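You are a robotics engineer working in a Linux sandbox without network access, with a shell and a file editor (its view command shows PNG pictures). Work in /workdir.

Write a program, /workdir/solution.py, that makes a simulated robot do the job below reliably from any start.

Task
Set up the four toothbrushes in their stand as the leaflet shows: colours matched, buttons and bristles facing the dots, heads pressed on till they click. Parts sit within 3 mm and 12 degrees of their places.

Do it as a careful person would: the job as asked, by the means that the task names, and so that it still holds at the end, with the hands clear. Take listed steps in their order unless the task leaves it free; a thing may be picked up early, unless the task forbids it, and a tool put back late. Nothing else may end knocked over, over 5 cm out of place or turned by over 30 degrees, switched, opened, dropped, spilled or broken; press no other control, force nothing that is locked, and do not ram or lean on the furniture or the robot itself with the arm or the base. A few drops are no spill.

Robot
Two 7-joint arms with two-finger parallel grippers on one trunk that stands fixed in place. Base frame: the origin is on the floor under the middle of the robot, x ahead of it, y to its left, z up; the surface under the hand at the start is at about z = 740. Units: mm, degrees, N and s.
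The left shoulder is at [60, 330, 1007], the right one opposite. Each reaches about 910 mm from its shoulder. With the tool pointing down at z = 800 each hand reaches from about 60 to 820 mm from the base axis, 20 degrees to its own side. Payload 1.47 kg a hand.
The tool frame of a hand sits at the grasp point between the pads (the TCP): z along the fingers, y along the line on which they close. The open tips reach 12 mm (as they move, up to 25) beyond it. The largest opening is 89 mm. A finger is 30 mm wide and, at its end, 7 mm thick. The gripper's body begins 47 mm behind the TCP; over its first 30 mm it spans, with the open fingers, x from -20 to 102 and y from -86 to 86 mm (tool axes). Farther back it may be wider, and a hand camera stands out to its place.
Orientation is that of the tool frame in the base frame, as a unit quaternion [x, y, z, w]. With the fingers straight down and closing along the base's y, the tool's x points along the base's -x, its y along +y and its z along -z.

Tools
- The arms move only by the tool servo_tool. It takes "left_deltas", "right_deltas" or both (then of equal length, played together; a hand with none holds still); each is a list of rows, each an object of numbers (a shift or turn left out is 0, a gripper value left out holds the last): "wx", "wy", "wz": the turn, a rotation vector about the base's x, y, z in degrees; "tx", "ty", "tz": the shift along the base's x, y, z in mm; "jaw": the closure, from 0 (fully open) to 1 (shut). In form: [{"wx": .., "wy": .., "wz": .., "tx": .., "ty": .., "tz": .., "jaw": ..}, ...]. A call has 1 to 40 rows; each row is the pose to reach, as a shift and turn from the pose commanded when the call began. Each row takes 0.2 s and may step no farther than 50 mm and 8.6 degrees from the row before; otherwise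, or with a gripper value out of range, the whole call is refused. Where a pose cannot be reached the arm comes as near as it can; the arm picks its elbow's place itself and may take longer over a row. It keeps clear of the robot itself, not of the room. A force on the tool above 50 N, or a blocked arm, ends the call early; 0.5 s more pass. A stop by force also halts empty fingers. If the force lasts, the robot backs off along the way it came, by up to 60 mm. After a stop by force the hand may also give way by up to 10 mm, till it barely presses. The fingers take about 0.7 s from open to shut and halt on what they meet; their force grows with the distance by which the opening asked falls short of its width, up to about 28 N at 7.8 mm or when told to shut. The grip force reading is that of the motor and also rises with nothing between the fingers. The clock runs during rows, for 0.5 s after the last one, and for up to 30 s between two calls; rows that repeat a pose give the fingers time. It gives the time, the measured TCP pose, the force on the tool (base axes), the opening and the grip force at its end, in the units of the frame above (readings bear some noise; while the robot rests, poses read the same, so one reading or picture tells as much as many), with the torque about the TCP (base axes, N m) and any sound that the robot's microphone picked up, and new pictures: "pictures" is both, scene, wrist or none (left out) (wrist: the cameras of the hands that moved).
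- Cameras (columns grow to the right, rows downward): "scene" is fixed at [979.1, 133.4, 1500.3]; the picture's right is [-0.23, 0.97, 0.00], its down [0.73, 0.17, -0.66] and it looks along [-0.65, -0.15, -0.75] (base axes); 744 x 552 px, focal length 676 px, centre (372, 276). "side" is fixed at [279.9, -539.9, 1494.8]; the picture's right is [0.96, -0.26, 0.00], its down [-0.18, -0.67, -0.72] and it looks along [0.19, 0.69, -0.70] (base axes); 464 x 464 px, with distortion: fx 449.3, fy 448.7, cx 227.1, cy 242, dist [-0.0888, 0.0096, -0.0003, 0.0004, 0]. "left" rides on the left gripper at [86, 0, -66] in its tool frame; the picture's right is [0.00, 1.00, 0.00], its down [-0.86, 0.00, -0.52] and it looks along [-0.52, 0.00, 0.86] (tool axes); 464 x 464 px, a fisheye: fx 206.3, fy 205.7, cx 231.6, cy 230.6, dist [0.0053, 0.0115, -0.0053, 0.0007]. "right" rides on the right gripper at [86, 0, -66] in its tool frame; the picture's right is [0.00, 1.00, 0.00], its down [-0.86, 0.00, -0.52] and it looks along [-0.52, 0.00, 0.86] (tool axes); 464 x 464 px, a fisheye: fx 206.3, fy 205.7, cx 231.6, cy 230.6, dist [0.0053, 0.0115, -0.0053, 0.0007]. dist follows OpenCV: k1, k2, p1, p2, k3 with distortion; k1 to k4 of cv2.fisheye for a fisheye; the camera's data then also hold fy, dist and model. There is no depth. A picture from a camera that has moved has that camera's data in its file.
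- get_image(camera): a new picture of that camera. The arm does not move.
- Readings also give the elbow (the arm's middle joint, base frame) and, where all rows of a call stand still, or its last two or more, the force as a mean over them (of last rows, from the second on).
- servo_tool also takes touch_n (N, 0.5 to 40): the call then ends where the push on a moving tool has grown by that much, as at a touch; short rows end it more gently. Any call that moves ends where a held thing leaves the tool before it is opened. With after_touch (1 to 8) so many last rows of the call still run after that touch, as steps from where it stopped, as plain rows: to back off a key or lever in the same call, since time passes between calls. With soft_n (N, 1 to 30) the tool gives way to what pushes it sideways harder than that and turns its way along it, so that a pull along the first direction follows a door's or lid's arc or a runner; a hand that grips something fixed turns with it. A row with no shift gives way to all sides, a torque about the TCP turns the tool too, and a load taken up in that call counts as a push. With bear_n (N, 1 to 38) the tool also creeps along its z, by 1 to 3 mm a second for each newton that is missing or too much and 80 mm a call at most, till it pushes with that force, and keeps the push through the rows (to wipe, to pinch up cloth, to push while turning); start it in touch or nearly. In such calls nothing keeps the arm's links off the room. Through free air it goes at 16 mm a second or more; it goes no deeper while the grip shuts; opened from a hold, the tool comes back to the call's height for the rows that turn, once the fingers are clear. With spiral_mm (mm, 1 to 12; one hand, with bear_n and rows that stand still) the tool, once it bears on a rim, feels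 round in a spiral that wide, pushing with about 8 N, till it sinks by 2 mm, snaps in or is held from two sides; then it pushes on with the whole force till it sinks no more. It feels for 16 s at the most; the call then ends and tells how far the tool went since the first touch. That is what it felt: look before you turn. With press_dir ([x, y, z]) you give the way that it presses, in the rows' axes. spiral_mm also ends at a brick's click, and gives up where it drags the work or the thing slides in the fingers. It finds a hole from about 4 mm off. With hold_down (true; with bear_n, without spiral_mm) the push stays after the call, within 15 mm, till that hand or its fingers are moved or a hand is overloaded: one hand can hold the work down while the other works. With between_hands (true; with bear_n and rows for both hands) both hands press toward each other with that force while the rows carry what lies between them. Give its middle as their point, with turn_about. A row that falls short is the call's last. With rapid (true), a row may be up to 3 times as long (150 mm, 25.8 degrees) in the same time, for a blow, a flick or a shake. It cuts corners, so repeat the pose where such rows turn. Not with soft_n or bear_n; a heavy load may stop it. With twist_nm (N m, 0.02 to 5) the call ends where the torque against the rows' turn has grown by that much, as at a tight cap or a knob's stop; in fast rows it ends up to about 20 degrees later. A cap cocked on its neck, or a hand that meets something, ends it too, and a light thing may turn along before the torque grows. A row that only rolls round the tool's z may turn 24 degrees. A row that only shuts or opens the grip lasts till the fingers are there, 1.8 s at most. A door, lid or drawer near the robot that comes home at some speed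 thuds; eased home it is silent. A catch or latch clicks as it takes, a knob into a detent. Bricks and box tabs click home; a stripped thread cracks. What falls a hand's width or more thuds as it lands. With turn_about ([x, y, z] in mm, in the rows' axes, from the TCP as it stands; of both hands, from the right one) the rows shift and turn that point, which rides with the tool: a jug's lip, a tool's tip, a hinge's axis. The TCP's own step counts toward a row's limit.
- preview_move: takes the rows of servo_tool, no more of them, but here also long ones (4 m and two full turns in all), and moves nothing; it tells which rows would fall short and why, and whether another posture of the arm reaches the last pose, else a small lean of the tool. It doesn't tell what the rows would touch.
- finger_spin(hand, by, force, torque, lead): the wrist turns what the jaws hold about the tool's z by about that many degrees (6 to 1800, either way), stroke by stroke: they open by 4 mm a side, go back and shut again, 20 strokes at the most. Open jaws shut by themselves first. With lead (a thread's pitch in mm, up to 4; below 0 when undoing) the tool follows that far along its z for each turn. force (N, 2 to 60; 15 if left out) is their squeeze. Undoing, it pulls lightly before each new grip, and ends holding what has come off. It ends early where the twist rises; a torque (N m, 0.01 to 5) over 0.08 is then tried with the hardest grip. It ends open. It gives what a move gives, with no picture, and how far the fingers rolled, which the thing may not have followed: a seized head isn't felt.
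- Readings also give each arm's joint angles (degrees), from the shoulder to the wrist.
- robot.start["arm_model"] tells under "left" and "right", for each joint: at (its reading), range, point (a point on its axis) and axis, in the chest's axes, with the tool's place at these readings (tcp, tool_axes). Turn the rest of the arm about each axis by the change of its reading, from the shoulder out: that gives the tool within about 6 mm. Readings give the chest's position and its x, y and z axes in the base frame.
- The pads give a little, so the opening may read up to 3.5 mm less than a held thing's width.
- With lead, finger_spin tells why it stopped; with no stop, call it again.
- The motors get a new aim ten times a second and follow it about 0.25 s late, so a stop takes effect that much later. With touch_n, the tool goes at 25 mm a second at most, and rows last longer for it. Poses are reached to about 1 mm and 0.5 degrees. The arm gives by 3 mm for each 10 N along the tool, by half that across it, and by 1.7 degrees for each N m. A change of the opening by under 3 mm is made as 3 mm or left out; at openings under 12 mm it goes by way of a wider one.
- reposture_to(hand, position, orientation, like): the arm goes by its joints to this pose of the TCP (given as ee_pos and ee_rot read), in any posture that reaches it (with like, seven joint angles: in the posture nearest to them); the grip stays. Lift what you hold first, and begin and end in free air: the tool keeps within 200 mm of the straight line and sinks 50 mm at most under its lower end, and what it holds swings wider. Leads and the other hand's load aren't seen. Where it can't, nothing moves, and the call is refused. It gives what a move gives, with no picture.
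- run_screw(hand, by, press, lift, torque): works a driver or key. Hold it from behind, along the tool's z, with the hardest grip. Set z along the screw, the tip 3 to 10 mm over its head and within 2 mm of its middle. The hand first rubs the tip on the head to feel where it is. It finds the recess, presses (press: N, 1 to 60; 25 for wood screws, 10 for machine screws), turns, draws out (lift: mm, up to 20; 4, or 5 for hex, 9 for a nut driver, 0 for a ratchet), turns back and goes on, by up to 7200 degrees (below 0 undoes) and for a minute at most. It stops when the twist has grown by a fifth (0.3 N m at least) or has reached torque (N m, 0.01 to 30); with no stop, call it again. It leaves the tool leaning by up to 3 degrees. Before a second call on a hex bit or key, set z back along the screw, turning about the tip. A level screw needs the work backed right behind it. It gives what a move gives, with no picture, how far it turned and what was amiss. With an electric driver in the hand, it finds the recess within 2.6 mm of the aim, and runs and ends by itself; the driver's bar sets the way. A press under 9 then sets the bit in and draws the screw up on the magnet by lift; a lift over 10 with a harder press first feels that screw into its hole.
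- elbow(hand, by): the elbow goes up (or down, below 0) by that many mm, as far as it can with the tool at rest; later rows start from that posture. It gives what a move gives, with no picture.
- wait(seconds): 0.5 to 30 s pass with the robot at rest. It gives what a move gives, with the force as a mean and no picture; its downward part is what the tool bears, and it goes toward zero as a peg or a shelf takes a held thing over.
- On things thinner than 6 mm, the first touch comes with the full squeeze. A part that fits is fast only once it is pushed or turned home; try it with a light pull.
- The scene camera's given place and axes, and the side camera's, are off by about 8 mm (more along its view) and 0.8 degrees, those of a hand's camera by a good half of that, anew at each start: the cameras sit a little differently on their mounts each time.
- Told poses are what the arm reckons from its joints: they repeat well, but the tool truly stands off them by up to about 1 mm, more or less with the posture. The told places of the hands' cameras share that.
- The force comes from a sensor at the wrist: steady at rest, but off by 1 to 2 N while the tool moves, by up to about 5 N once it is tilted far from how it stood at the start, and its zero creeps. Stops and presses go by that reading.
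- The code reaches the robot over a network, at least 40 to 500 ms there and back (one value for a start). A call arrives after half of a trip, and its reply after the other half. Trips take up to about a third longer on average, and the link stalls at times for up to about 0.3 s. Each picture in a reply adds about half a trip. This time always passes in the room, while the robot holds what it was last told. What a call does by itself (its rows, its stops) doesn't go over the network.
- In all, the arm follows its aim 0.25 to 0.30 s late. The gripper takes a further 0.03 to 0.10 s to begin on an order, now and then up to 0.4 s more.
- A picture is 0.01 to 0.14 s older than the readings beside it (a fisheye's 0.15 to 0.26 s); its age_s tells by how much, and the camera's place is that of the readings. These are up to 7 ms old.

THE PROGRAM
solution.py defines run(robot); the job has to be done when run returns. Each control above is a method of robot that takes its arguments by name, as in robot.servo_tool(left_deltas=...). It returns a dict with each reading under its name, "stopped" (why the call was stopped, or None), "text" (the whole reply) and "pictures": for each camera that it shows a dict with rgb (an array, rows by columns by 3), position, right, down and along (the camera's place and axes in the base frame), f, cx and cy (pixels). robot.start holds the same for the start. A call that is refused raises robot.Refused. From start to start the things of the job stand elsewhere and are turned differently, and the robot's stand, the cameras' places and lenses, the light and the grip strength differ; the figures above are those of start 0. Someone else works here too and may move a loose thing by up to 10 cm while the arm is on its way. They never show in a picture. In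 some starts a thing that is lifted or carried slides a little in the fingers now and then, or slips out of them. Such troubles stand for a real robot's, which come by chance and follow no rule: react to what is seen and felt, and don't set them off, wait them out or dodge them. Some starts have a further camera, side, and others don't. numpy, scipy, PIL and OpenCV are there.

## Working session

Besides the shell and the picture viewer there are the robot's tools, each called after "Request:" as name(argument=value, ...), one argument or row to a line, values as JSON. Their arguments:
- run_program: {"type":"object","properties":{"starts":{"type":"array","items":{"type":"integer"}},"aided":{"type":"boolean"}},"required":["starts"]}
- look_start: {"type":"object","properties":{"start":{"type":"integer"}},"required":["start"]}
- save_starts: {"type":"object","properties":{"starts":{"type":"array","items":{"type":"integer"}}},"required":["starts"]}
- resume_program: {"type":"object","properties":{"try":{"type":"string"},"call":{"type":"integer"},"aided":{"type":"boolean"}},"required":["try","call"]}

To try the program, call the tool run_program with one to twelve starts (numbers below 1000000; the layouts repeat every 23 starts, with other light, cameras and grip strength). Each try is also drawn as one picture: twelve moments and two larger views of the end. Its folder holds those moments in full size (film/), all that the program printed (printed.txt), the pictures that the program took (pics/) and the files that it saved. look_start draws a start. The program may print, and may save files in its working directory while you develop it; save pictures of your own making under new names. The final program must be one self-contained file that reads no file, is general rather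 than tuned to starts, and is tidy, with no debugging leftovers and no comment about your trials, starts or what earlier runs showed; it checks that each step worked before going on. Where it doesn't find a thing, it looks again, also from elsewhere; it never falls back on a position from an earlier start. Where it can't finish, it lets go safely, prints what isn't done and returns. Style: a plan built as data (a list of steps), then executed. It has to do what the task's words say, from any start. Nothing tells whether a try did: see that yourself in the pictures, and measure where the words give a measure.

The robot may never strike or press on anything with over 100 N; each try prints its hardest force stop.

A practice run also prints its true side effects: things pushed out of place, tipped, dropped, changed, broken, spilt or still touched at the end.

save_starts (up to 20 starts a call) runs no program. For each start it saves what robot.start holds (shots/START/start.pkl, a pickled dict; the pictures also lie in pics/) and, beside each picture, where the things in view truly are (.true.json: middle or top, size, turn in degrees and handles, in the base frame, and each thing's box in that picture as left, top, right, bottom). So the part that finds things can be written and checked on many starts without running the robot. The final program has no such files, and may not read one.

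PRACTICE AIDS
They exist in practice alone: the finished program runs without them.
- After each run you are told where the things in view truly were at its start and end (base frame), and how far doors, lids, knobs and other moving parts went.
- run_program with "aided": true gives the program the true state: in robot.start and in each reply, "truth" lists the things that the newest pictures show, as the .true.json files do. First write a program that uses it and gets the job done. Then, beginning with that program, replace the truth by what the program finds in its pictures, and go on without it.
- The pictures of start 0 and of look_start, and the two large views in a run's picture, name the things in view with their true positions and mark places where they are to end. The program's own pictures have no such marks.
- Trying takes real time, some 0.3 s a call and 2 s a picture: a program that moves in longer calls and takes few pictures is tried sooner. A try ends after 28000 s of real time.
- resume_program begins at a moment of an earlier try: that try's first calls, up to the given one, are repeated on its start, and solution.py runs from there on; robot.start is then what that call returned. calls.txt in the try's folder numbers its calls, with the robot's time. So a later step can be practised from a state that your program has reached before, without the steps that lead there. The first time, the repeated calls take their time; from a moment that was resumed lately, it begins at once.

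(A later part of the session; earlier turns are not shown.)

```bash
cd /workdir && cat src/i_job.py
```

```text
# --------------------------------------------------------------------------------------- the job

Step = namedtuple('Step', 'action kind slot')
ATTEMPTS = (7, 12, 16)                      # allowed for a step by the end of each round
TAPS, CLICK_FORCE, ASKEW, LONGEST_TWIST = 14, 45, 6, 62
OVERVIEWS = [(600, 0), (650, -100), (560, 120), (700, 0)]
# how far toward the arm's own side of the stand to look, the wrist's roll, where the tool frame
# has that point, and the gap of the fingers
SURVEY = [(0, 30, (-190, 0, 190), 89), (0, 60, (-20, -50, 165), 89), (0, 170, (50, -30, 160), 15),
          (0, 100, (20, 40, 170), 45), (170, 25, (-130, 0, 170), 89)]
SEARCH = [(40, (-60, 0, 200)), (40, (-40, 110, 200)), (130, (0, -60, 200))]


def make_plan(scene):
    """Handles, rings, heads; each from the far end of the row, so the hands work toward the robot."""
    slots = np.argsort(-apply(scene.stand, HOLES)[:, 0]).tolist()
    stages = [(Handle, ['put']), (Ring, ['put']), (Head, ['put', 'face', 'click'])]
    return [Step(action, kind, slot) for kind, actions in stages for slot in slots for action in actions]


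class Job:
    def __init__(self, robot):
        self.robot, self.arms = robot, [Arm(robot, side) for side in ('left', 'right')]
        self.arm, self.scene = self.arms[0], None
        self.grasp = self.origin = None     # how the part in the hand was taken, and from where

    # ---- looking round

    def room(self, wary=False):
        """The known things; to be wary of unknown ones, with a floor at the height of a handle."""
        room = self.scene.room() if self.scene else Room(np.zeros((0, 4)), pose(), BOARD, 800)
        if wary or not self.scene:
            room.floor += SHAFT_TOP
        return room

    def use(self, arm):
        """Work with one arm; the other waits at its side."""
        for other in self.arms:
            if (other is not arm or other.twisted) and differ(other.aim, other.home, 5, 5):
                other.travel(other.home, self.room(wary=True))
            if other.twisted:
                other.untwist()
        self.arm = arm or self.arm
        return arm

    def look_at(self, point, roll, offset, gap=None):
        arm, room = self.arm, self.room(wary=True)
        return arm.travel(arm.vantage(np.array(point, float), roll, offset, room), room, gap, look=True)

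    def look_from(self, point, lookout):
        """A view of a point from about that far off it, by the hand that gets it best."""
        room = self.room()
        options = {arm: arm.viewpoint(point, lookout, room) for arm in self.arms}
        arm = min(options, key=lambda arm: options[arm][1] + .7 * (arm is not self.arm))
        if np.isinf(options[arm][1]):
            raise OutOfSight('neither camera gets there')
        return self.use(arm).travel(options[arm][0], room, LOOKING_GAP, look=True)

    def first_sight(self):
        """The stand's rough pose and its colours."""
        height = BOARD + STAND_SIZE[2]
        for arm, place in itertools.product(self.arms, OVERVIEWS):
            self.use(arm)
            found = search_stand([self.look_at((*place, height), 40, (0, 0, 270), FULL_GAP)], ZONE, height)
            if found:
                return found
        raise Mishap('the stand is not to be seen')

    def survey(self):
        """Find the stand, calibrate both cameras on it and find the parts."""
        stand, colours = self.first_sight()
        views = []
        for arm in self.arms:
            self.use(arm)
            for _ in range(3):
                own = [self.look_at(stand[:3, 3] + Y * aside * arm.sign, *vantage) for aside, *vantage in SURVEY]
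                fitted = calibrate(arm.eye, own, stand, colours, ZONE)
                found = fitted is not None and search_stand(own, ZONE, fitted[2, 3])
                if found:
                    break
                stand, colours = search_stand(own[-2:], ZONE, stand[2, 3]) or (stand, colours)
            else:
                raise Mishap(f'the {arm.side} camera cannot be calibrated')
            stand, colours = found
            views += own
        self.scene = Scene(stand, colours)
        self.scene.measure_stand(own[1:4])
        self.scene.find_supplied(views)

    def look_at_front(self, part, ahead=115, above=95):
        return self.look_from(apply(part.pose, part.front), ahead * part.pose[:3, 0] + above * Z)

    def read_front(self, part):
        """Look at an upright part from its front, to know how it is turned. Tells whether that shows."""
        return any(self.scene.measure_front(part, self.look_at_front(part)) for _ in range(3))

    def confirm(self, part):
        """Look whether a part is in its slot; if not, it counts as lost."""
        scene, side = self.scene, 130 * self.scene.stand[:3, 0] + 65 * Z
        if isinstance(part, Head):
            there = self.read_front(part)
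        elif isinstance(part, Ring):
            there = scene.ring_shows(part, self.look_from(apply(part.pose, part.key), side))
        else:
            there = scene.measure_handle(part.slot, [self.look_from(apply(part.pose, BUTTON), side)])
        if not there:
            part.lose()
        return there

    def search(self, part, slot):
        """Look for a part where it was last, then all over the board, with either hand."""
        scene, last_seen = self.scene, part.last_seen
        seat = pose(Z * np.mean(part.stops)) @ scene.seat(part, slot)
        if norm(last_seen[:2] - seat[:2, 3]) < 15:
            part.pose, part.slot, part.done = seat, slot, {'put'}
            if self.confirm(part):
                return
        part.strayed = True
        zone, middle = ((ZONE[0][0], scene.far + 40), ZONE[1]), scene.supplied.mean(0)
        for point in [last_seen] + [middle + shift for shift in (0 * X, -170 * Y, 170 * Y, -150 * X)]:
            part.lose()
            point = np.r_[point[:2], scene.board]
            self.use(min(self.arms, key=lambda arm: norm(point - arm.shoulder) - 90 * (arm is self.arm)))
            views = [self.look_at(point, *vantage, FULL_GAP) for vantage in SEARCH]
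            if scene.find_stray(part, views, zone, .75) and self.examine(part, views):
                break
        else:
            part.lose()
        part.sought = True

    def examine(self, part, views):
        """Find a part again from close by, from both its sides."""
        middle = apply(part.pose, Z * part.middle)
        across = Y if stands(part.pose) else unit(np.cross(Z, part.pose[:3, 2]))
        for side in (across, -across):
            with contextlib.suppress(OutOfSight):
                part.views.append(self.look_from(middle, 65 * side + 115 * Z))
        return self.scene.find_stray(part, views + part.views, middle[:2, None] + (-60, 60), 1)

    def find_stand(self):
        """Find the stand again, with whatever is in the hand."""
        views = []
        for vantage in SEARCH:
            views.append(self.look_at(self.scene.stand[:3, 3], *vantage))
            if self.scene.find_stand(views):
                return
        raise Mishap('the stand is not to be seen')

    def doubt_slot(self, slot):
        """After a surprise at a slot, find the stand again and forget what no longer shows there."""
        if self.arm.load:
            self.put_aside()
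        self.find_stand()
        any(self.confirm(part) for part in reversed(self.scene.in_slot(slot)))

    # ---- taking a part

    def ways_to_take(self, part):
        """Each arm's stances at a part; for one in the hand, only the present grasp."""
        if part is self.arm.load:
            cost = np.full((len(SPINS), len(holds(type(part))[1])), np.inf)
            cost[self.grasp.spin, self.grasp.hold] = 0
            return {self.arm: cost}
        room = self.scene.room_round(part)
        return {arm: stances(part, part.pose, arm, room, part.gap) + (arm is not self.arm) for arm in self.arms}

    def choose(self, part, slot=None):
        """The grasp that brings a part to its slot, or else to a place from where it can get there.

        A handle or a ring is first stood up. A head can't be, and goes straight on from where it lies.
        """
        scene, taking = self.scene, self.ways_to_take(part)
        direct, onward = NO_GRASP, dict.fromkeys(self.arms, np.inf if slot is not None else 0)
        if slot is not None:
            seat, room = scene.seat(part, slot), scene.room(part, *scene.in_slot(slot))
            giving = {arm: stances(part, seat, arm, room, part.release) for arm in self.arms}
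            direct = best_grasp(part, seat, taking, giving, part.turning)
            if isinstance(part, Head):
                onward = {arm: cost.min(0) for arm, cost in giving.items()}
            elif part.pose is not None and lean_of(part.pose) > 5:
                direct = direct._replace(cost=direct.cost + 1000)
            if direct.cost < 120:
                return direct
        relay = relay_grasp(part, taking, scene.room(part), scene.rests(part), scene.beds(part), onward)
        return min(direct, relay, key=lambda grasp: grasp.cost)

    def pick_part(self, step):
        """The loose part for a step, if one is needed; of the heads, one that is easy to bring or in the way."""
        loose = [part for part in self.scene.parts if isinstance(part, step.kind) and part.slot is None
                 and (step.kind is Head or part.colour == self.scene.colours[step.slot])]
        for part in loose:
            if not part.sure and not (part.sought and any(other.sure for other in loose)):
                self.search(part, step.slot)
            if part.slot is not None:
                return None
        seen = [part for part in loose if part.sure]
        if not seen:
            raise Mishap(f'the {loose[0]} is not to be seen')
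        strays = [part.last_seen for part in self.scene.parts if part.strayed and part.slot is None and part not in loose]

        def cost(part):
            aside = min((norm(part.pose[:3, 3] - stray) for stray in strays), default=0)
            return self.choose(part, step.slot).cost + 100 * len(part.failed) + aside / 4
        return min(seen, key=cost) if seen[1:] else seen[0]

    def close_on(self, part, grasp):
        """Come down on a part, measuring it on the way, and shut the fingers on it."""
        def check(condition, trouble):
            if not condition:
                part.failed.append(part.pose @ grasp.tool)
                part.doubt()
                raise Mishap(f'the {part} {trouble}')

        scene, arm = self.scene, self.use(grasp.arm)
        views = part.views + [arm.travel(pose(Z * part.rise) @ part.pose @ grasp.tool, self.room(), part.gap, look=True)]
        check(scene.measure(part, views, rough=part.slot is None and not part.views), 'is not where it was')
        goal = part.pose @ grasp.tool
        arm.move(pose(Z * (part.rise - 8)) @ goal)
        if arm.move(goal, stride=5, touch=6, rest=2, look=True):
            check((arm.tool - goal)[2, 3] < 3, 'cannot be got at')
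            arm.move(pose(Z * .7) @ arm.tool, rest=2, look=True)
            grasp = grasp._replace(tool=inv(part.pose) @ pose(Z * (arm.tool - goal)[2, 3]) @ goal)
        check(scene.measure(part, views + [arm.view()]), 'is not between the fingers')
        miss = apply(inv(arm.tool), apply(part.pose, grasp.tool[:3, 3])) * (.5, 1, .5)
        if norm(miss) > .6:
            arm.shift(arm.tool[:3, :3] @ miss)
        with contextlib.suppress(Blocked):
            arm.follow([arm.aim], gap=0, rest=2)
        check(.72 * part.width < arm.gap < 1.15 * part.width, 'has not been caught')
        grip = inv(arm.tool) @ part.pose
        grip[1, 3] -= apply(grip, Z * apply(grasp.tool, Z * TIP)[2])[1]
        arm.load, arm.grip, arm.held_gap = part, grip, arm.gap
        self.grasp, self.origin = grasp._replace(tool=inv(grip)), part.pose
        scene.pegs[scene.peg_under(part), :2] = part.pose[:2, 3]
        part.lose()

    def draw_out(self, part):
        """Draw a fallen part away from what is next to it, if a fingertip can; it has to be found again."""
        low = isinstance(part, Ring) or not stands(part.pose)
        drag = low and not self.scene.peg_under(part).any() and best_drag(part, self.arms, self.scene.room_round(part))
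        part.doubt()
        if drag:
            arm, first, last = drag
            self.use(arm).travel(pose(Z * 30) @ first, self.room(), gap=0)
            if arm.home_in(first, (10, 5, -4)) and (arm.tool - first)[2, 3] < 3:
                arm.shift(-2 * Z)
                arm.shift((last - first)[:3, 3], stride=3)
                part.pose = last @ inv(first) @ part.pose
                part.doubt()

    def take(self, part, slot):
        if part.keyed and stands(part.pose) and not self.read_front(part):
            part.doubt()
            raise Mishap(f'the front of the {part} does not show')
        grasp = self.choose(part, slot)
        if np.isinf(grasp.cost):
            self.draw_out(part)
            raise Mishap(f'no grasp brings the {part} to its place')
        self.close_on(part, grasp)
        self.arm.shift(Z * (part.lead + 10), stride=15)

    # ---- putting it in its place

    def measure_grip(self, view):
        """Find how the part lies in the hand now, starting from how it was taken.

        One that was taken as it lay may be tilted much more between the fingers.
        """
        arm, part = self.arm, self.arm.load
        pivot = turn(Z * SPINS[self.grasp.spin]) @ pose(Z * (part.edges[0] + 5))
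        tilts, play = ([0], part.play_in_hand) if lean_of(self.origin) < 5 else (range(-24, 25, 8), (1.5, .4, 2, 1, 5, 8))
        guesses = [view.tool @ inv(self.grasp.tool) @ pivot @ turn(Y * tilt) @ inv(pivot) for tilt in tilts]
        found = max((fit(part.pieces, part.feature, guess, [view], play, stages=(1.5, .7, .4, 0, 0, 0), pivot=pivot)
                     for guess in guesses), key=merit)
        arm.grip = inv(view.tool) @ found.pose
        view.held = [apply(found.pose, outline(part.pieces))]

    def line_up(self, part, slot):
        """Bring the held part over its seat, measuring both on the way. Gives the seat's pose."""
        arm, scene = self.arm, self.scene
        spin = turn(Z * wrap(yaw_of(self.grasp.goal) - yaw_of(scene.stand)))
        views = []
        for height in (32, 10):
            over = pose(Z * (part.lead + height)) @ scene.seat(part, slot) @ spin @ inv(arm.grip)
            if views:
                arm.move(over, stride=12, rest=2, look=True)
            else:
                arm.travel(over, self.room(), look=True)
            views.append(arm.view())
            self.measure_grip(views[-1])
            if not (scene.measure_stand(views) if isinstance(part, Handle) else scene.measure_handle(slot, views)):
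                before = scene.stand
                arm.shift(Z * 20)
                self.find_stand()
                if not differ(scene.stand, before, 4, 2):
                    self.doubt_slot(slot)
                raise Mishap(f'the seat of the {part} is not where it was')
        return scene.seat(part, slot) @ spin

    def feel_in(self, part, seat):
        """Lower the held part till it is past the rim; after a miss, try the likeliest place left.

        The camera judges worst along its sight, so the height of a miss tells which way the part is off.
        """
        arm = self.arm
        offsets = level_grid(((-4, 4.1), (-4, 4.1)), 0, .2)
        sight = unit((arm.tool @ arm.eye.mount - seat)[:3, 3] * (1, 1, 0))
        untried, misses = 1, []
        for _ in range(TAPS):
            ahead = np.clip(.7 * (max(misses) - part.rim + .4), -2.5, 2.5) if misses else 0
            chance = untried * (1 + ((offsets @ sight - ahead) / 1.1) ** 2 + (offsets @ np.cross(Z, sight) / .7) ** 2) ** -2.5
            best = offsets.reshape(-1, 3)[blur(chance, part.play / .4).argmax()]
            arm.home_in(pose(best) @ seat @ inv(arm.grip), (part.rim + 5, part.rim + 2.5, -3))
            landed = (arm.held - seat)[:3, 3]
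            if landed[2] < part.rim - 3.5:
                if landed[2] > part.stops[0] + 2:
                    arm.press(part.push, landed[2] - (part.stops[0] or -3))
                if (arm.held - seat)[2, 3] < part.stops[0] + 4.5:
                    return True
            untried = untried * (.03 + ramp(norm(offsets - landed * (1, 1, 0), axis=-1) / part.play, .7, 1.3))
            misses.append(landed[2])
            arm.shift(Z * (part.rim + 6 - (arm.held - seat)[2, 3]))
        return False

    def let_go(self):
        """Open the fingers a little and draw them off upward."""
        arm, part = self.arm, self.arm.load
        part.sure, arm.load = lean_of(arm.held) < 25, None
        part.pose = upright(arm.held[:3, 3], yaw_of(arm.held)) if part.sure else arm.held
        part.last_seen = apply(part.pose, Z * part.middle)
        arm.follow([arm.aim], gap=arm.held_gap + part.release - part.width, rest=1)
        arm.shift(Z * part.rise, stride=20, rest=2, look=True)
        return arm.view()

    def set_down(self, rest):
        """Lower the held part onto a place till it stands."""
        arm = self.arm
        if differ(arm.held, pose(Z * (arm.held - rest)[2, 3]) @ rest, 5, 10):
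            arm.travel(pose(Z * 30) @ rest @ inv(arm.grip), self.room())
        with contextlib.suppress(Slip):
            arm.move(pose(Z * -45) @ rest @ inv(arm.grip), stride=3, touch=2)
        arm.grip = inv(arm.tool) @ rest
        self.let_go()

    def put_aside(self):
        """Set the held part down on a free place on the board, or else where it was."""
        grasp = self.choose(self.arm.load)
        self.set_down(grasp.goal if np.isfinite(grasp.cost) else self.origin)

    def give(self, slot):
        arm, part, scene = self.arm, self.arm.load, self.scene
        if not self.grasp.final:
            return self.set_down(self.grasp.goal)
        grasp = self.choose(part, slot)
        if not grasp.final:
            return self.put_aside()
        self.grasp = grasp._replace(tool=self.grasp.tool)
        seat = self.line_up(part, slot)
        arm.clicked = False
        if not self.feel_in(part, seat):
            arm.shift(Z * (part.lead - part.rim + 10))
            self.put_aside()
            raise Mishap(f'the {part} does not go on')
        view = self.let_go()
        part.slot, part.done = slot, {'put', 'click'} if arm.clicked else {'put'}
        if not isinstance(part, Head) and not scene.measure_handle(slot, [view]):
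            self.doubt_slot(slot)

    # ---- the steps

    def put(self, step):
        """Bring a loose part to its slot."""
        if not self.arm.load and (part := self.pick_part(step)):
            self.take(part, step.slot)
        if self.arm.load:
            self.give(step.slot)

    def face(self, step):
        """See that a head's bristles face the dots; if not, twist it on its shaft.

        The handle turns along until its hole stops it, so the twist goes that much too far and back.
        """
        scene = self.scene
        head = scene.in_slot(step.slot, Head)[0]
        if not self.confirm(head):
            return self.doubt_slot(step.slot)
        first, close_up = head.pose, self.look_at_front(head, 58, 54)
        scene.measure(head, [close_up])
        askew = wrap(yaw_of(first + 2 * head.pose) - yaw_of(scene.stand))
        if abs(askew) < ASKEW + 1.5 * head.twists or 'click' in head.done:
            return head.done.add('face')
        twist = -np.clip(askew, -LONGEST_TWIST, LONGEST_TWIST)
        spins = [0, twist + HOLE_PLAY * np.sign(twist), twist]
        room = scene.room(*scene.in_slot(step.slot))
        ends = [{arm: stances(head, head.pose @ turn(Z * spin), arm, room, head.gap) for arm in self.arms}
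                for spin in spins[:2]]
        grasp = best_grasp(head, head.pose, *ends, np.inf)
        if np.isinf(grasp.cost):
            raise Mishap(f'no grasp turns the {head}')
        self.close_on(head, grasp)
        arm, far_off, floor = self.arm, abs(askew) > 25, scene.seat(head, step.slot)[2, 3]
        start = pose(Z * far_off * (floor + head.stops[1] + 2 - arm.held[2, 3])) @ arm.aim @ arm.grip
        for spin in spins[not far_off:]:
            arm.move(start @ turn(Z * spin) @ inv(arm.grip), stride=8, rest=1)
        if far_off:
            arm.press(head.push, arm.held[2, 3] - floor - head.stops[0])
        self.let_go()
        head.slot, head.done, head.twists = step.slot, {'put'}, head.twists + (not far_off)

    def click(self, step):
        """Press a head home with the tips of the shut fingers."""
        scene = self.scene
        head = scene.in_slot(step.slot, Head)[0]
        tip, options = Z * tip_reach(0), []
        for arm in self.arms:
            tools, cost = arm.aimed_at(apply(head.pose, Z * (HEAD_HEIGHT + 15)), [tip], 3 * head.pose[:3, 0], range(0, 25, 3))
            cost += 40 * (1 + tools[:, 2, 2]) + 1.5 * (arm is not self.arm)
            options.append((cost.min(), arm, tools[cost.argmin()]))
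        _, arm, over = min(options, key=lambda option: option[0])
        there = scene.measure(head, [self.use(arm).travel(over, self.room(), head.opening, look=True)])
        arm.follow([arm.aim], gap=0, rest=1)
        arm.clicked = False
        if there and arm.home_in(pose(apply(head.pose, Z * HEAD_HEIGHT), over[:3, :3]) @ pose(-tip), (8, 4, -6)):
            arm.press(CLICK_FORCE, head.rim)
            head.pose[2, 3] = apply(arm.tool, tip)[2] - HEAD_HEIGHT
            if arm.clicked or (head.pose - scene.seat(head, step.slot))[2, 3] < 1.5:
                head.done.add('click')
        arm.shift(Z * 20, stride=10)
        if 'click' not in head.done:
            head.done.discard('face')
            raise Mishap(f'the {head} has not clicked')

    def is_done(self, step):
        return any(step.action in part.done for part in self.scene.in_slot(step.slot, step.kind))

    def recover(self, mishap):
        """After a mishap, free the hand of a part that has slipped and lift it clear."""
        arm, part = self.arm, self.arm.load
        if part and isinstance(mishap, Slip):
            part.last_seen = arm.held[:3, 3]
            if arm.tighten():
                arm.grip = inv(arm.tool) @ pose(-Z * (part.lead + 10)) @ arm.held
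                if norm(part.last_seen[:2] - self.origin[:2, 3]) < 5:
                    self.set_down(self.origin)
                else:
                    self.put_aside()
        if not arm.load and 2.5 < arm.gap < 30:
            arm.follow([arm.aim], gap=36)
        if self.room().clearance(arm.tool[None], arm.gap)[0][0] < 25 or arm.tool[2, 3] < BOARD + 100:
            arm.shift(Z * 60, stride=15)

    def attempt(self, action, *details):
        """Do something, and recover if it goes wrong."""
        for _ in range(3):
            try:
                return action(*details)
            except (Mishap, self.robot.Refused) as mishap:
                print(mishap)
                action, details = self.recover, [mishap]

    def next_step(self, plan, attempts, allowed):
        """The first open step; a slot waits once one of its steps has used up its attempts."""
        waiting = set()
        for step in plan:
            if step.slot not in waiting and not self.is_done(step):
                if attempts[step] < allowed:
                    return step
                waiting.add(step.slot)

    def carry_out(self, plan):
        """Work through the plan, then come back to what had to wait."""
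        attempts = dict.fromkeys(plan, 0)
        for allowed in ATTEMPTS:
            while step := self.next_step(plan, attempts, allowed):
                attempts[step] += 1
                self.attempt(getattr(self, step.action), step)
                if self.arm.load and self.next_step(plan, attempts, allowed) != step:
                    self.attempt(self.put_aside)
                    if self.arm.load:
                        return


def run(robot):
    job = Job(robot)
    for _ in range(3):
        if not job.scene:
            job.attempt(job.survey)
    plan = make_plan(job.scene) if job.scene else []
    job.carry_out(plan)
    job.attempt(job.use, None)
    if not plan:
        print('not done: anything, as the stand was not found')
    for step in plan:
        if not job.is_done(step):
            print('not done:', step.action, step.kind.__name__.lower(), job.scene.colours[step.slot])
```

```bash
cd /workdir && cat src/f_plan.py src/g_arm.py
```

```text
# ---------------------------------------------------------------------------- reach and free room

UPPER_ARM, FOREARM, FOREARM_BEND, WRIST_BACK, WRIST_ASIDE = 297.7, 351.2, 12.75, 247, 76
BOARD = 752                                 # the rough height of the work board
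TIP = 25                                    # how far nearly shut fingers reach beyond the TCP


def posture(tools, shoulder):
    """The arm's stretch and its wrist's bend, twist and roll at tool poses, with the elbow up."""
    x, y, z, tcp = np.moveaxis(tools[..., :3, :], -1, 0)
    flange = forearm = tcp - WRIST_BACK * z - shoulder
    for _ in range(4):
        aside = unit(dot(forearm, z)[..., None] * z - forearm)
        wrist = flange + WRIST_ASIDE * aside
        stretch, along, left = norm(wrist, axis=-1), unit(wrist), unit(np.cross(Z, wrist))
        cosine = (FOREARM ** 2 + stretch ** 2 - UPPER_ARM ** 2) / (2 * FOREARM * stretch)
        drop = (np.arccos(np.clip(cosine, -1, 1)) + np.radians(FOREARM_BEND))[..., None]
        forearm = along * np.cos(drop) - np.cross(along, left) * np.sin(drop)
    bend, twist = np.degrees(np.arccos(np.clip([dot(forearm, z), dot(unit(np.cross(forearm, z)), left)], -1, 1)))
    roll = np.degrees(np.arctan2(dot(aside, y) * np.sign(shoulder[1]), dot(aside, x))) % 360
    return stretch, bend, twist, roll


def strain(tools, arm, rolling=True):
    """How near tool poses come to the arm's limits: 0 at ease, 1 at a limit."""
    stretch, bend, twist, roll = posture(tools, arm.shoulder)
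    return np.max([0 * roll, (stretch - 570) / 60, (340 - stretch) / 60, (50 - bend) / 25, (bend - 125) / 25,
                   (twist - 50) / 40, rolling * (abs(roll - 165) - 125) / 30], 0)


def placed(frame, balls):
    """Balls (x, y, z, radius) carried along by a frame."""
    return np.c_[apply(frame, balls[:, :3]), balls[:, 3]]


def off_stand(stand, points):
    """How far points are from the stand; inside it, below 0."""
    beyond = abs(apply(inv(stand), points) + Z * STAND_SIZE[2] / 2) - np.divide(STAND_SIZE, 2)
    return norm(beyond.clip(0), axis=-1) + beyond.max(-1).clip(max=0)


class Room:
    """What the gripper has to keep clear of: balls, the stand, a floor, and a slope that rises beyond far."""

    def __init__(self, balls, stand, floor, far):
        self.balls, self.stand, self.floor, self.far = balls, stand, floor, far

    def spare(self, balls):
        """The least distance of some balls from things."""
        return (norm(balls[:, None, :3] - self.balls[:, :3], axis=-1) - balls[:, 3:] - self.balls[:, 3]).min()

    def hides(self, eye, point):
        """Whether anything stands between a camera and a point on the face of a part."""
        line = np.linspace(eye, point + 25 * unit(eye - point), 20)
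        return (norm(line[:, None] - self.balls[:, :3], axis=-1) < self.balls[:, 3] + 5).any()

    def clearance(self, tools, gap, load=()):
        """The least distance of the gripper and its load (balls) from things, up to 30, and from the floor."""
        boxes, tcps = gripper_boxes(gap), tools[:, None, :3, 3]
        own = np.vstack([(*corner, 0) for low, high in boxes for corner in box(*zip(low, high))] + [*load])
        local = (self.balls[:, :3] - tcps) @ tools[:, :3, :3]
        near = ((local > own[:, :3].min(0) - 55) & (local < own[:, :3].max(0) + 55)).all(-1)
        close = local[near]
        apart = np.full(near.shape, np.inf)
        apart[near] = np.min([norm(close - close.clip(low, high), axis=-1) for low, high in boxes]
                             + [norm(close - ball[:3], axis=-1) - ball[3] for ball in load], 0)
        points = own[:, :3] @ tools[:, :3, :3].transpose(0, 2, 1) + tcps
        slope = .8 * (self.far - points[..., 0]) + .6 * (points[..., 2] - BOARD)
        walls = np.minimum(slope, off_stand(self.stand, points)) - own[:, 3]
        things = np.hstack([apart - self.balls[:, 3], walls]).min(1, initial=30)
        return things, (points[..., 2] - self.floor - own[:, 3]).min(1)


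# ------------------------------------------------------------------------------ choosing grasps

DOWN = turn(Y * 180)
TILTS, PINCH_TILTS = range(-56, 57, 8), range(56, 125, 17)
DRAG = 24                                   # how far a part is drawn out of a corner
# tool: its pose in the part's frame; goal: where the part goes; final: whether that is its seat
Grasp = namedtuple('Grasp', 'cost arm spin hold tool goal final')
NO_GRASP = Grasp(np.inf, *[None] * 6)


@functools.cache
def holds(kind):
    """The ways to hold a part, as tool poses before any spin about its axis, and their costs.

    The pads stay parallel to the axis, and the tool may tilt about the line on which they close.
    The fingers' end crosses the axis at an edge height, so far off the middle of their width;
    or, to pinch a lying part, the fingers come from the side and the pads cover one of its waists.
    """
    def hold(height, tilt, offset, bite):
        return pose(Z * height) @ turn(Y * tilt) @ turn(X * 180) @ pose((offset, 0, bite - TIP))

    tools, costs = [], []
    for tilt, (rank, edge), offset in itertools.product(TILTS, enumerate(kind.edges), (0, -6, 6, -10, 10)):
        height = edge + kind.edge_rise * abs(tilt)
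        if kind.span - height > 3:
            tools.append(hold(height, tilt, offset, 0))
            costs.append(abs(tilt) / 12 + (tilt / 24) ** 4 + abs(offset / 6) ** 5 + .6 * rank
                         + 8 * ramp(kind.span - height, 5, 3))
    for tilt, side, waist, (rank, bite) in itertools.product(PINCH_TILTS, (1, -1), kind.waists, enumerate(kind.bites)):
        cosine, sine = np.cos(np.radians(tilt)), np.sin(np.radians(tilt))
        beyond, along = (bite - 15 * abs(cosine)) / sine, np.arange(-20., 21)
        touched = along[(abs(along) * sine < 14.5) & (beyond + along * cosine > 1.5)]
        if len(touched) and (abs(2 * (waist + touched - touched.mean()) - kind.span) < kind.span).sum() > 6:
            tools.append(hold(waist - touched.mean(), tilt * side, 0, beyond))
            costs.append(38 + abs(waist - kind.middle) / 12 + 4 * rank)
    return np.array(tools), np.array(costs)


def stances(part, frame, arm, room, gap):
    """The cost of each spin and hold for a hand that comes straight down on a part's pose."""
    shapes, costs = holds(type(part))
    tools = frame @ np.array([turn(Z * spin) for spin in SPINS])[:, None] @ shapes
    cost, askew = np.full(tools.shape[:2], np.inf), abs(tools[..., 2, 1])
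    possible = (askew < .28) & (tools[..., 2, 2] < -.5)
    effort = np.maximum(strain(tools[possible], arm), strain(pose(Z * part.rise) @ tools[possible], arm))
    possible[possible], effort = effort < 1, effort[effort < 1]
    if possible.any():
        things, floor = room.clearance(tools[possible], gap)
        cost[possible] = np.where((things > 1) & (floor > .5), 16 * ramp(things, 13, 0) ** 3 + ramp(floor, 3, 0), np.inf)
        cost[possible] += 4 * effort ** 2
    for failed in part.failed:
        cost += 50 * (norm((tools - failed) * (60, 60, 60, 1), axis=(-2, -1)) < 24)
    return cost + 20 * askew + costs


def best_grasp(part, goal, taking, giving, turning, final=True):
    """The cheapest grasp, from each arm's stances at the part and at its goal.

    turning is what it costs if the part arrives turned otherwise than the goal is.
    """
    apart = abs(wrap(SPINS[:, None] - SPINS))
    pairing = np.where(apart > 0, turning * (1 + apart / 540) + apart / 180, 0)
    pairing += (part.spin_costs if final else np.fmin(part.spin_costs, 8))[:, None]
    grasps = []
    for arm in taking:
        cost = taking[arm][:, None] + giving[arm] + pairing[..., None]
        take, give, hold = np.unravel_index(cost.argmin(), cost.shape)
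        grasps.append(Grasp(cost.min(), arm, take, hold, turn(Z * SPINS[take]) @ holds(type(part))[0][hold],
                            goal @ turn(Z * (SPINS[give] - SPINS[take])), final))
    return min(grasps, key=lambda grasp: grasp.cost)


def relay_grasp(part, taking, room, rests, beds, onward):
    """The grasp by which a part is stood on one of the rests; failing that, laid on one of the beds.

    onward tells for each arm what each hold costs at the next place on from a bed.
    """
    def onto(frame):
        giving = {arm: stances(part, frame, arm, room, part.release) for arm in onward}
        grasp = best_grasp(part, frame, taking, giving, 0, final=False)
        if not stands(frame):
            return grasp._replace(cost=grasp.cost + 120 + min((giving[arm] + onward[arm]).min() for arm in onward))
        onward.update({arm: np.minimum(onward[arm], 40 + giving[arm].min(0)) for arm in onward})
        return grasp._replace(cost=grasp.cost + 40)

    best = min([NO_GRASP, *map(onto, rests)], key=lambda grasp: grasp.cost)
    return min([best, *map(onto, beds if best.cost > 240 else [])], key=lambda grasp: grasp.cost)


def best_drag(part, arms, room):
    """How the edge of the shut fingertips can draw a part into freer room: the arm, its first and its last pose."""
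    balls, top = placed(part.pose, part.balls), apply(part.pose, Z * part.middle)
    top[2] = 2 * top[2] - part.lowest(part.pose)
    ways = np.array([*itertools.product((0, 3, 6) if stands(part.pose) else (0,), (0, 15, 30, 45), (90, -90))])
    shapes = np.array([pose(X * offset) @ turn(Y * tilt) @ pose((-7.8, 0, TIP)) @ turn(Z * spin) @ DOWN
                       for offset, tilt, spin in ways])
    best = np.inf, None
    for frame in (upright(top, yaw) for yaw in SPINS):
        now, midway, then = (room.spare(placed(pose(length * frame[:3, 0]), balls)) for length in (0, DRAG / 2, DRAG))
        if midway > now and min(then, 40) > now + 8:
            ends = np.array([frame @ shapes, frame @ pose(X * DRAG) @ shapes])
            things = np.min([room.clearance(tools, 0)[0] for tools in ends], 0)
            for arm in arms:
                effort = strain(ends, arm).max(0)
                cost = ways @ (1, .1, 0) + 4 * effort ** 2 + 8 * ramp(things, 5, 1) - then
                cost[(things < 1) | (effort > 1)] = np.inf
                best = min(best, (cost.min(), (arm, *ends[:, cost.argmin()])), key=lambda option: option[0])
    return best[1]


# -------------------------------------------------------------------------------- choosing ways

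MARGIN = 20                                 # kept free on the way across


def as_stance(tool):
    """A tool pose as position, swing away from straight down (two numbers) and heading."""
    axis = np.cross(-Z, tool[:3, 2])
    swing = unit(axis) * np.degrees(np.arccos(np.clip(-tool[2, 2], -1, 1)))
    return np.r_[tool[:3, 3], swing[:2], yaw_of(turn(-swing) @ tool @ DOWN)]


def as_tools(stances):
    tools = np.tile(np.eye(4), (len(stances), 1, 1))
    swing = Rotation.from_rotvec(np.c_[stances[:, 3:5], 0 * stances[:, 5]], degrees=True)
    heading = Rotation.from_rotvec(np.outer(stances[:, 5], Z), degrees=True)
    tools[:, :3, :3], tools[:, :3, 3] = (swing * heading).as_matrix() @ DOWN[:3, :3], stances[:, :3]
    return tools


def through(corners, stride):
    """Tool poses along straight legs between stances, a stride or 8 degrees apart at most."""
    legs = []
    for first, last in zip(corners, corners[1:]):
        change = last - first
        count = np.ceil(max(norm(change[:3]) / stride, (norm(change[3:5]) + abs(change[5])) / 8, 1e-3))
        legs.append(np.linspace(first, last, int(count) + 1)[1:])
    return as_tools(np.vstack(legs))


def choose_way(arm, goal, room, gap, load):
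    """Corners of the lowest clear way to a tool pose (up, across, down), after how far it lacks room.

    High up the arm reaches less far, so the tool may have to swing outward on the way.
    """
    first, last = as_stance(arm.aim), as_stance(goal)

    def raised(stance, height, ease):
        outward = unit(np.cross(stance[:3] - arm.shoulder, Z))
        return np.r_[stance[:2], max(height, stance[2]), stance[3:5] + ease * outward[:2], stance[5]]

    def spare(tools):
        things, floor = room.clearance(tools, gap, load)
        return np.minimum(things, floor - 10).min()

    def fault(corners):
        legs = [through(leg, 20) for leg in zip(corners, corners[1:])]
        effort = strain(np.vstack(legs), arm, rolling=False).max()
        if effort > allowed:
            return 1000 + effort
        return max(0, *(margin - spare(leg) for margin, leg in zip(margins, legs)))

    allowed = max(1.15, strain(np.array([arm.aim, goal]), arm, rolling=False).max() + .05)
    margins = min(MARGIN, spare(arm.aim[None]) - 1), MARGIN, min(MARGIN, spare(goal[None]) - 1)
    unwinding = arm.sign * (posture(goal, arm.shoulder)[3] - arm.roll)
    last[5] = first[5] + unwinding + wrap(last[5] - first[5] - unwinding)
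    best = np.inf, None
    for rise, ease in sorted(itertools.product(range(0, 260, 20), (0, 12, 24, 36)), key=lambda way: way[0] + 3 * way[1]):
        height = min(first[2], last[2]) + rise
        corners = [first, raised(first, height, ease), raised(last, height, ease), last]
        best = min(best, (fault(corners), corners), key=lambda item: item[0])
        if best[0] == 0:
            break
    return best
# ---------------------------------------------------------------------------------------- an arm

ARM_STIFFNESS = 1.3                         # N for each mm by which the aim lies beyond the tool
TOOL_GIVE = .03                             # mm for each N that the readings don't show
LOOKING_GAP = 50                            # the fingers' gap for a close look between them


class Arm:
    """Moves one arm and keeps track of its readings and of what it holds."""

    def __init__(self, robot, side):
        self.robot, self.side, self.eye = robot, side, Eye(robot.start, side)
        self.shoulder = np.add(robot.start['chest position'], robot.start['arm_model'][side]['point'][1])
        self.sign = np.sign(self.shoulder[1])
        self.home = upright((400, 430 * self.sign, 1060), 70 * self.sign) @ DOWN
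        self.load = self.grip = None        # the part in the hand, and its pose in the tool frame
        self.held_gap = 0                   # the gap at which it was taken
        self.clicked = False
        self.read(robot.start)
        self.aim = self.tool

    def read(self, reading):
        self.reading, self.tool = reading, tool_pose(reading, self.side)
        self.gap, self.force = reading[self.side + '_finger_gap'], np.array(reading[self.side + '_wrist_force'])
        self.joints, self.elbow = reading[self.side + '_joint angles'], np.array(reading[self.side + '_elbow'])
        self.roll = self.joints[6] + 180
        self.clicked |= any(sound in str(reading.get('heard')) for sound in ('snap', 'click'))

    @property
    def held(self):
        """The pose of the part in the hand."""
        return self.tool @ self.grip

    @property
    def slack(self):
        return self.reading[self.side + '_gripper_force'] < 3 or 'left the tool' in self.reading['text']

    @property
    def twisted(self):
        """Whether the shoulder has wound itself toward the ends of its joints."""
        return max(abs(self.joints[0]), abs(self.joints[2])) > 120

    def rows(self, tools, gap=None):
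        jaw = {} if gap is None else dict(jaw=float(np.clip(1 - gap / FULL_GAP, 0, 1)))
        changes = [np.r_[tool[:3, 3] - self.aim[:3, 3], rotvec(tool @ inv(self.aim))] for tool in tools]
        return [dict(zip(('tx', 'ty', 'tz', 'wx', 'wy', 'wz'), change.tolist()), **jaw) for change in changes]

    def follow(self, tools, gap=None, rest=0, look=False, touch=None):
        """Pass through tool poses and rest for some rows. Tells whether a touch ended the move."""
        tools = [*tools] + [tools[-1]] * rest
        while tools:
            count = 40 if sum(norm(rotvec(b @ inv(a))) for a, b in zip([self.aim] + tools, tools)) < 170 else 20
            batch, tools = tools[:count], tools[count:]
            options = {self.side + '_deltas': self.rows(batch, gap)}
            if touch:
                options['touch_n'] = touch
            if look and not tools:
                options['pictures'] = 'wrist'
            self.read(self.robot.servo_tool(**options))
            stopped = self.reading['stopped']
            short = differ(self.tool, batch[-1], 3 + norm(self.force), 3 + norm(self.force) / 5)
            self.aim = self.tool if stopped or short else batch[-1]
            if self.load and (self.slack or abs(self.gap - self.held_gap) > 2.2):
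                raise Slip(f'the {self.load} has slipped in the fingers')
            if stopped and touch:
                return True
            if stopped or differ(self.aim, batch[-1], 8, 5):
                raise Blocked(f'the {self.side} arm did not get through')
        return False

    def tighten(self):
        """Shut the fingers anew after a slip. Tells whether they still have the part."""
        load, self.load = self.load, None
        for _ in range(4):
            self.follow([self.aim], gap=0, rest=3)
            if not self.slack:
                break
        if self.gap > 2.5:
            self.load, self.held_gap = load, self.gap
        return self.load is not None

    def move(self, goal, stride=30, **options):
        """Go straight to a nearby pose."""
        first, last = as_stance(self.aim), as_stance(goal)
        last[5] = first[5] + wrap(last[5] - first[5])
        return self.follow(through([first, last], stride), **options)

    def shift(self, change, **options):
        return self.move(pose(change) @ self.aim, **options)

    def raise_elbow(self):
        """Keep the elbow up, where the planning takes it to be."""
        left = unit(np.cross(Z, apply(self.tool, -WRIST_BACK * Z) - self.shoulder))
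        for _ in range(4):
            height = self.elbow[2]
            if abs((self.elbow - self.shoulder) @ left) > 75:
                self.read(self.robot.elbow(hand=self.side, by=100))
                self.aim = self.tool
            if self.elbow[2] < height + 1:
                break

    def untwist(self):
        """Take the posture that has the same elbow and the shoulder turned the other way."""
        swing, lift, twist, *rest = self.joints
        self.read(self.robot.reposture_to(hand=self.side, position=self.reading[self.side + '_ee_pos'],
                                          orientation=self.reading[self.side + '_ee_rot'],
                                          like=[wrap(swing + 180), -lift, wrap(twist + 180), *rest]))
        self.aim = self.tool

    def travel(self, goal, room, gap=None, look=False):
        """Go to a pose by a clear way."""
        self.raise_elbow()
        load = placed(self.grip, self.load.balls) if self.load else ()
        corners = choose_way(self, goal, room, max(self.gap, gap or 0), load)[1]
        legs = [through(leg, 42) for leg in zip(corners, corners[1:]) if norm(leg[1] - leg[0]) > .01]
        self.follow([tool for leg in legs for tool in (*leg, leg[-1])] + [goal], gap, rest=2 * look, look=look)
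        return self.view() if look else None

    def view(self):
        view = View(self.reading, self.eye)
        if self.load:
            view.held = [apply(view.tool @ self.grip, outline(self.load.pieces))]
        return view

    def home_in(self, goal, heights):
        """Come down in stages over a pose of the tool, making up for the arm's lag.

        The last stage is the only one that should end at a touch. Tells whether one did.
        """
        lag = (self.aim - self.tool)[:3, 3] * (1, 1, 0)
        for height in heights:
            if self.move(pose(lag + Z * height) @ goal, stride=3, touch=3):
                return True
            lag = lag + (goal - self.tool)[:3, 3] * (.8, .8, 0)
        return False

    def press(self, limit, depth):
        """Push straight down till something clicks, that force is met or that depth; then ease off."""
        start, idle, drift = self.tool, self.force[2], np.zeros(3)
        with contextlib.suppress(Blocked):
            for _ in range(20):
                missing = limit + idle - self.force[2]
                if self.clicked or missing < 0 or start[2, 3] - self.tool[2, 3] > depth:
                    break
                error = (start - self.tool)[:3, 3] * (1, 1, 0)
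                drift = .7 * drift + .4 * error
                self.shift(error * .8 + drift - Z * np.clip(missing / ARM_STIFFNESS + .5, 1, 4), stride=2)
        with contextlib.suppress(Blocked):
            self.move(pose(self.tool[:3, 3] + Z * max(0, self.force[2] - idle) * TOOL_GIVE, self.aim[:3, :3]), stride=12)

    def vantage(self, point, roll, offset, room):
        """A reachable, clear pose that has a point at about that offset in the tool frame."""
        outward = unit((point - self.shoulder) * (1, 1, 0))
        facing = upright(point, np.degrees(np.arctan2(outward[1], outward[0])) + roll * self.sign) @ DOWN
        tool = facing @ pose(np.multiply(offset, (-1, -self.sign, -1)))
        shifts = sorted(itertools.product(range(-200, 400, 20), range(0, 160, 20)), key=lambda s: abs(s[0]) + s[1])
        tools = np.array([pose(Z * up - outward * back) @ tool for back, up in shifts])
        good = (strain(tools, self) < .9) & (room.clearance(tools, FULL_GAP)[0] > 25)
        return tools[good.argmax()]

    def aimed_at(self, point, offsets, side, tilts):
        """Poses that have a point at one of the offsets in the tool frame, and their costs.

        They are cheap if they are upright, easily reached and have the camera on a given side;
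        the longer that vector, the more it counts.
        """
        outward = unit(np.cross(point - self.shoulder, Z))
        tools = np.array([pose(point) @ turn(outward * tilt) @ turn(Z * spin) @ DOWN for tilt in tilts for spin in SPINS])
        tools = (tools[:, None] @ np.array([pose(-np.array(offset)) for offset in offsets])).reshape(-1, 4, 4)
        sights = (tools @ self.eye.mount)[:, :3, 3] - point
        effort, roll = strain(tools, self), posture(tools, self.shoulder)[3]
        cost = 2 * effort ** 2 + abs(roll - self.roll) / 360 - unit(sights) @ side
        return tools, np.where(effort < 1, cost + (1 + tools[:, 2, 2]) * 10, np.inf)

    def viewpoint(self, point, lookout, room):
        """A reachable, clear pose with the camera about that far from a point and seeing it, and its cost."""
        offsets = box(range(-120, 91, 30), [0], (10, 35, 60, 95, 130, 170))
        offsets = offsets[offsets @ (1, 0, .5) > -50]
        tools, cost = self.aimed_at(point, offsets, 22 * unit(lookout), range(0, 37, 12))
        cost += 2 * abs(norm((tools @ self.eye.mount)[:, :3, 3] - point, axis=1) / norm(lookout) - 1)
        for chunk in np.array_split(np.argsort(cost), 60):
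            things, floor = room.clearance(tools[chunk], max(self.gap, LOOKING_GAP))
            for index in chunk[(things > 25) & (floor > 60)]:
                if not room.hides((tools[index] @ self.eye.mount)[:3, 3], point):
                    return tools[index], cost[index]
        return None, np.inf
```

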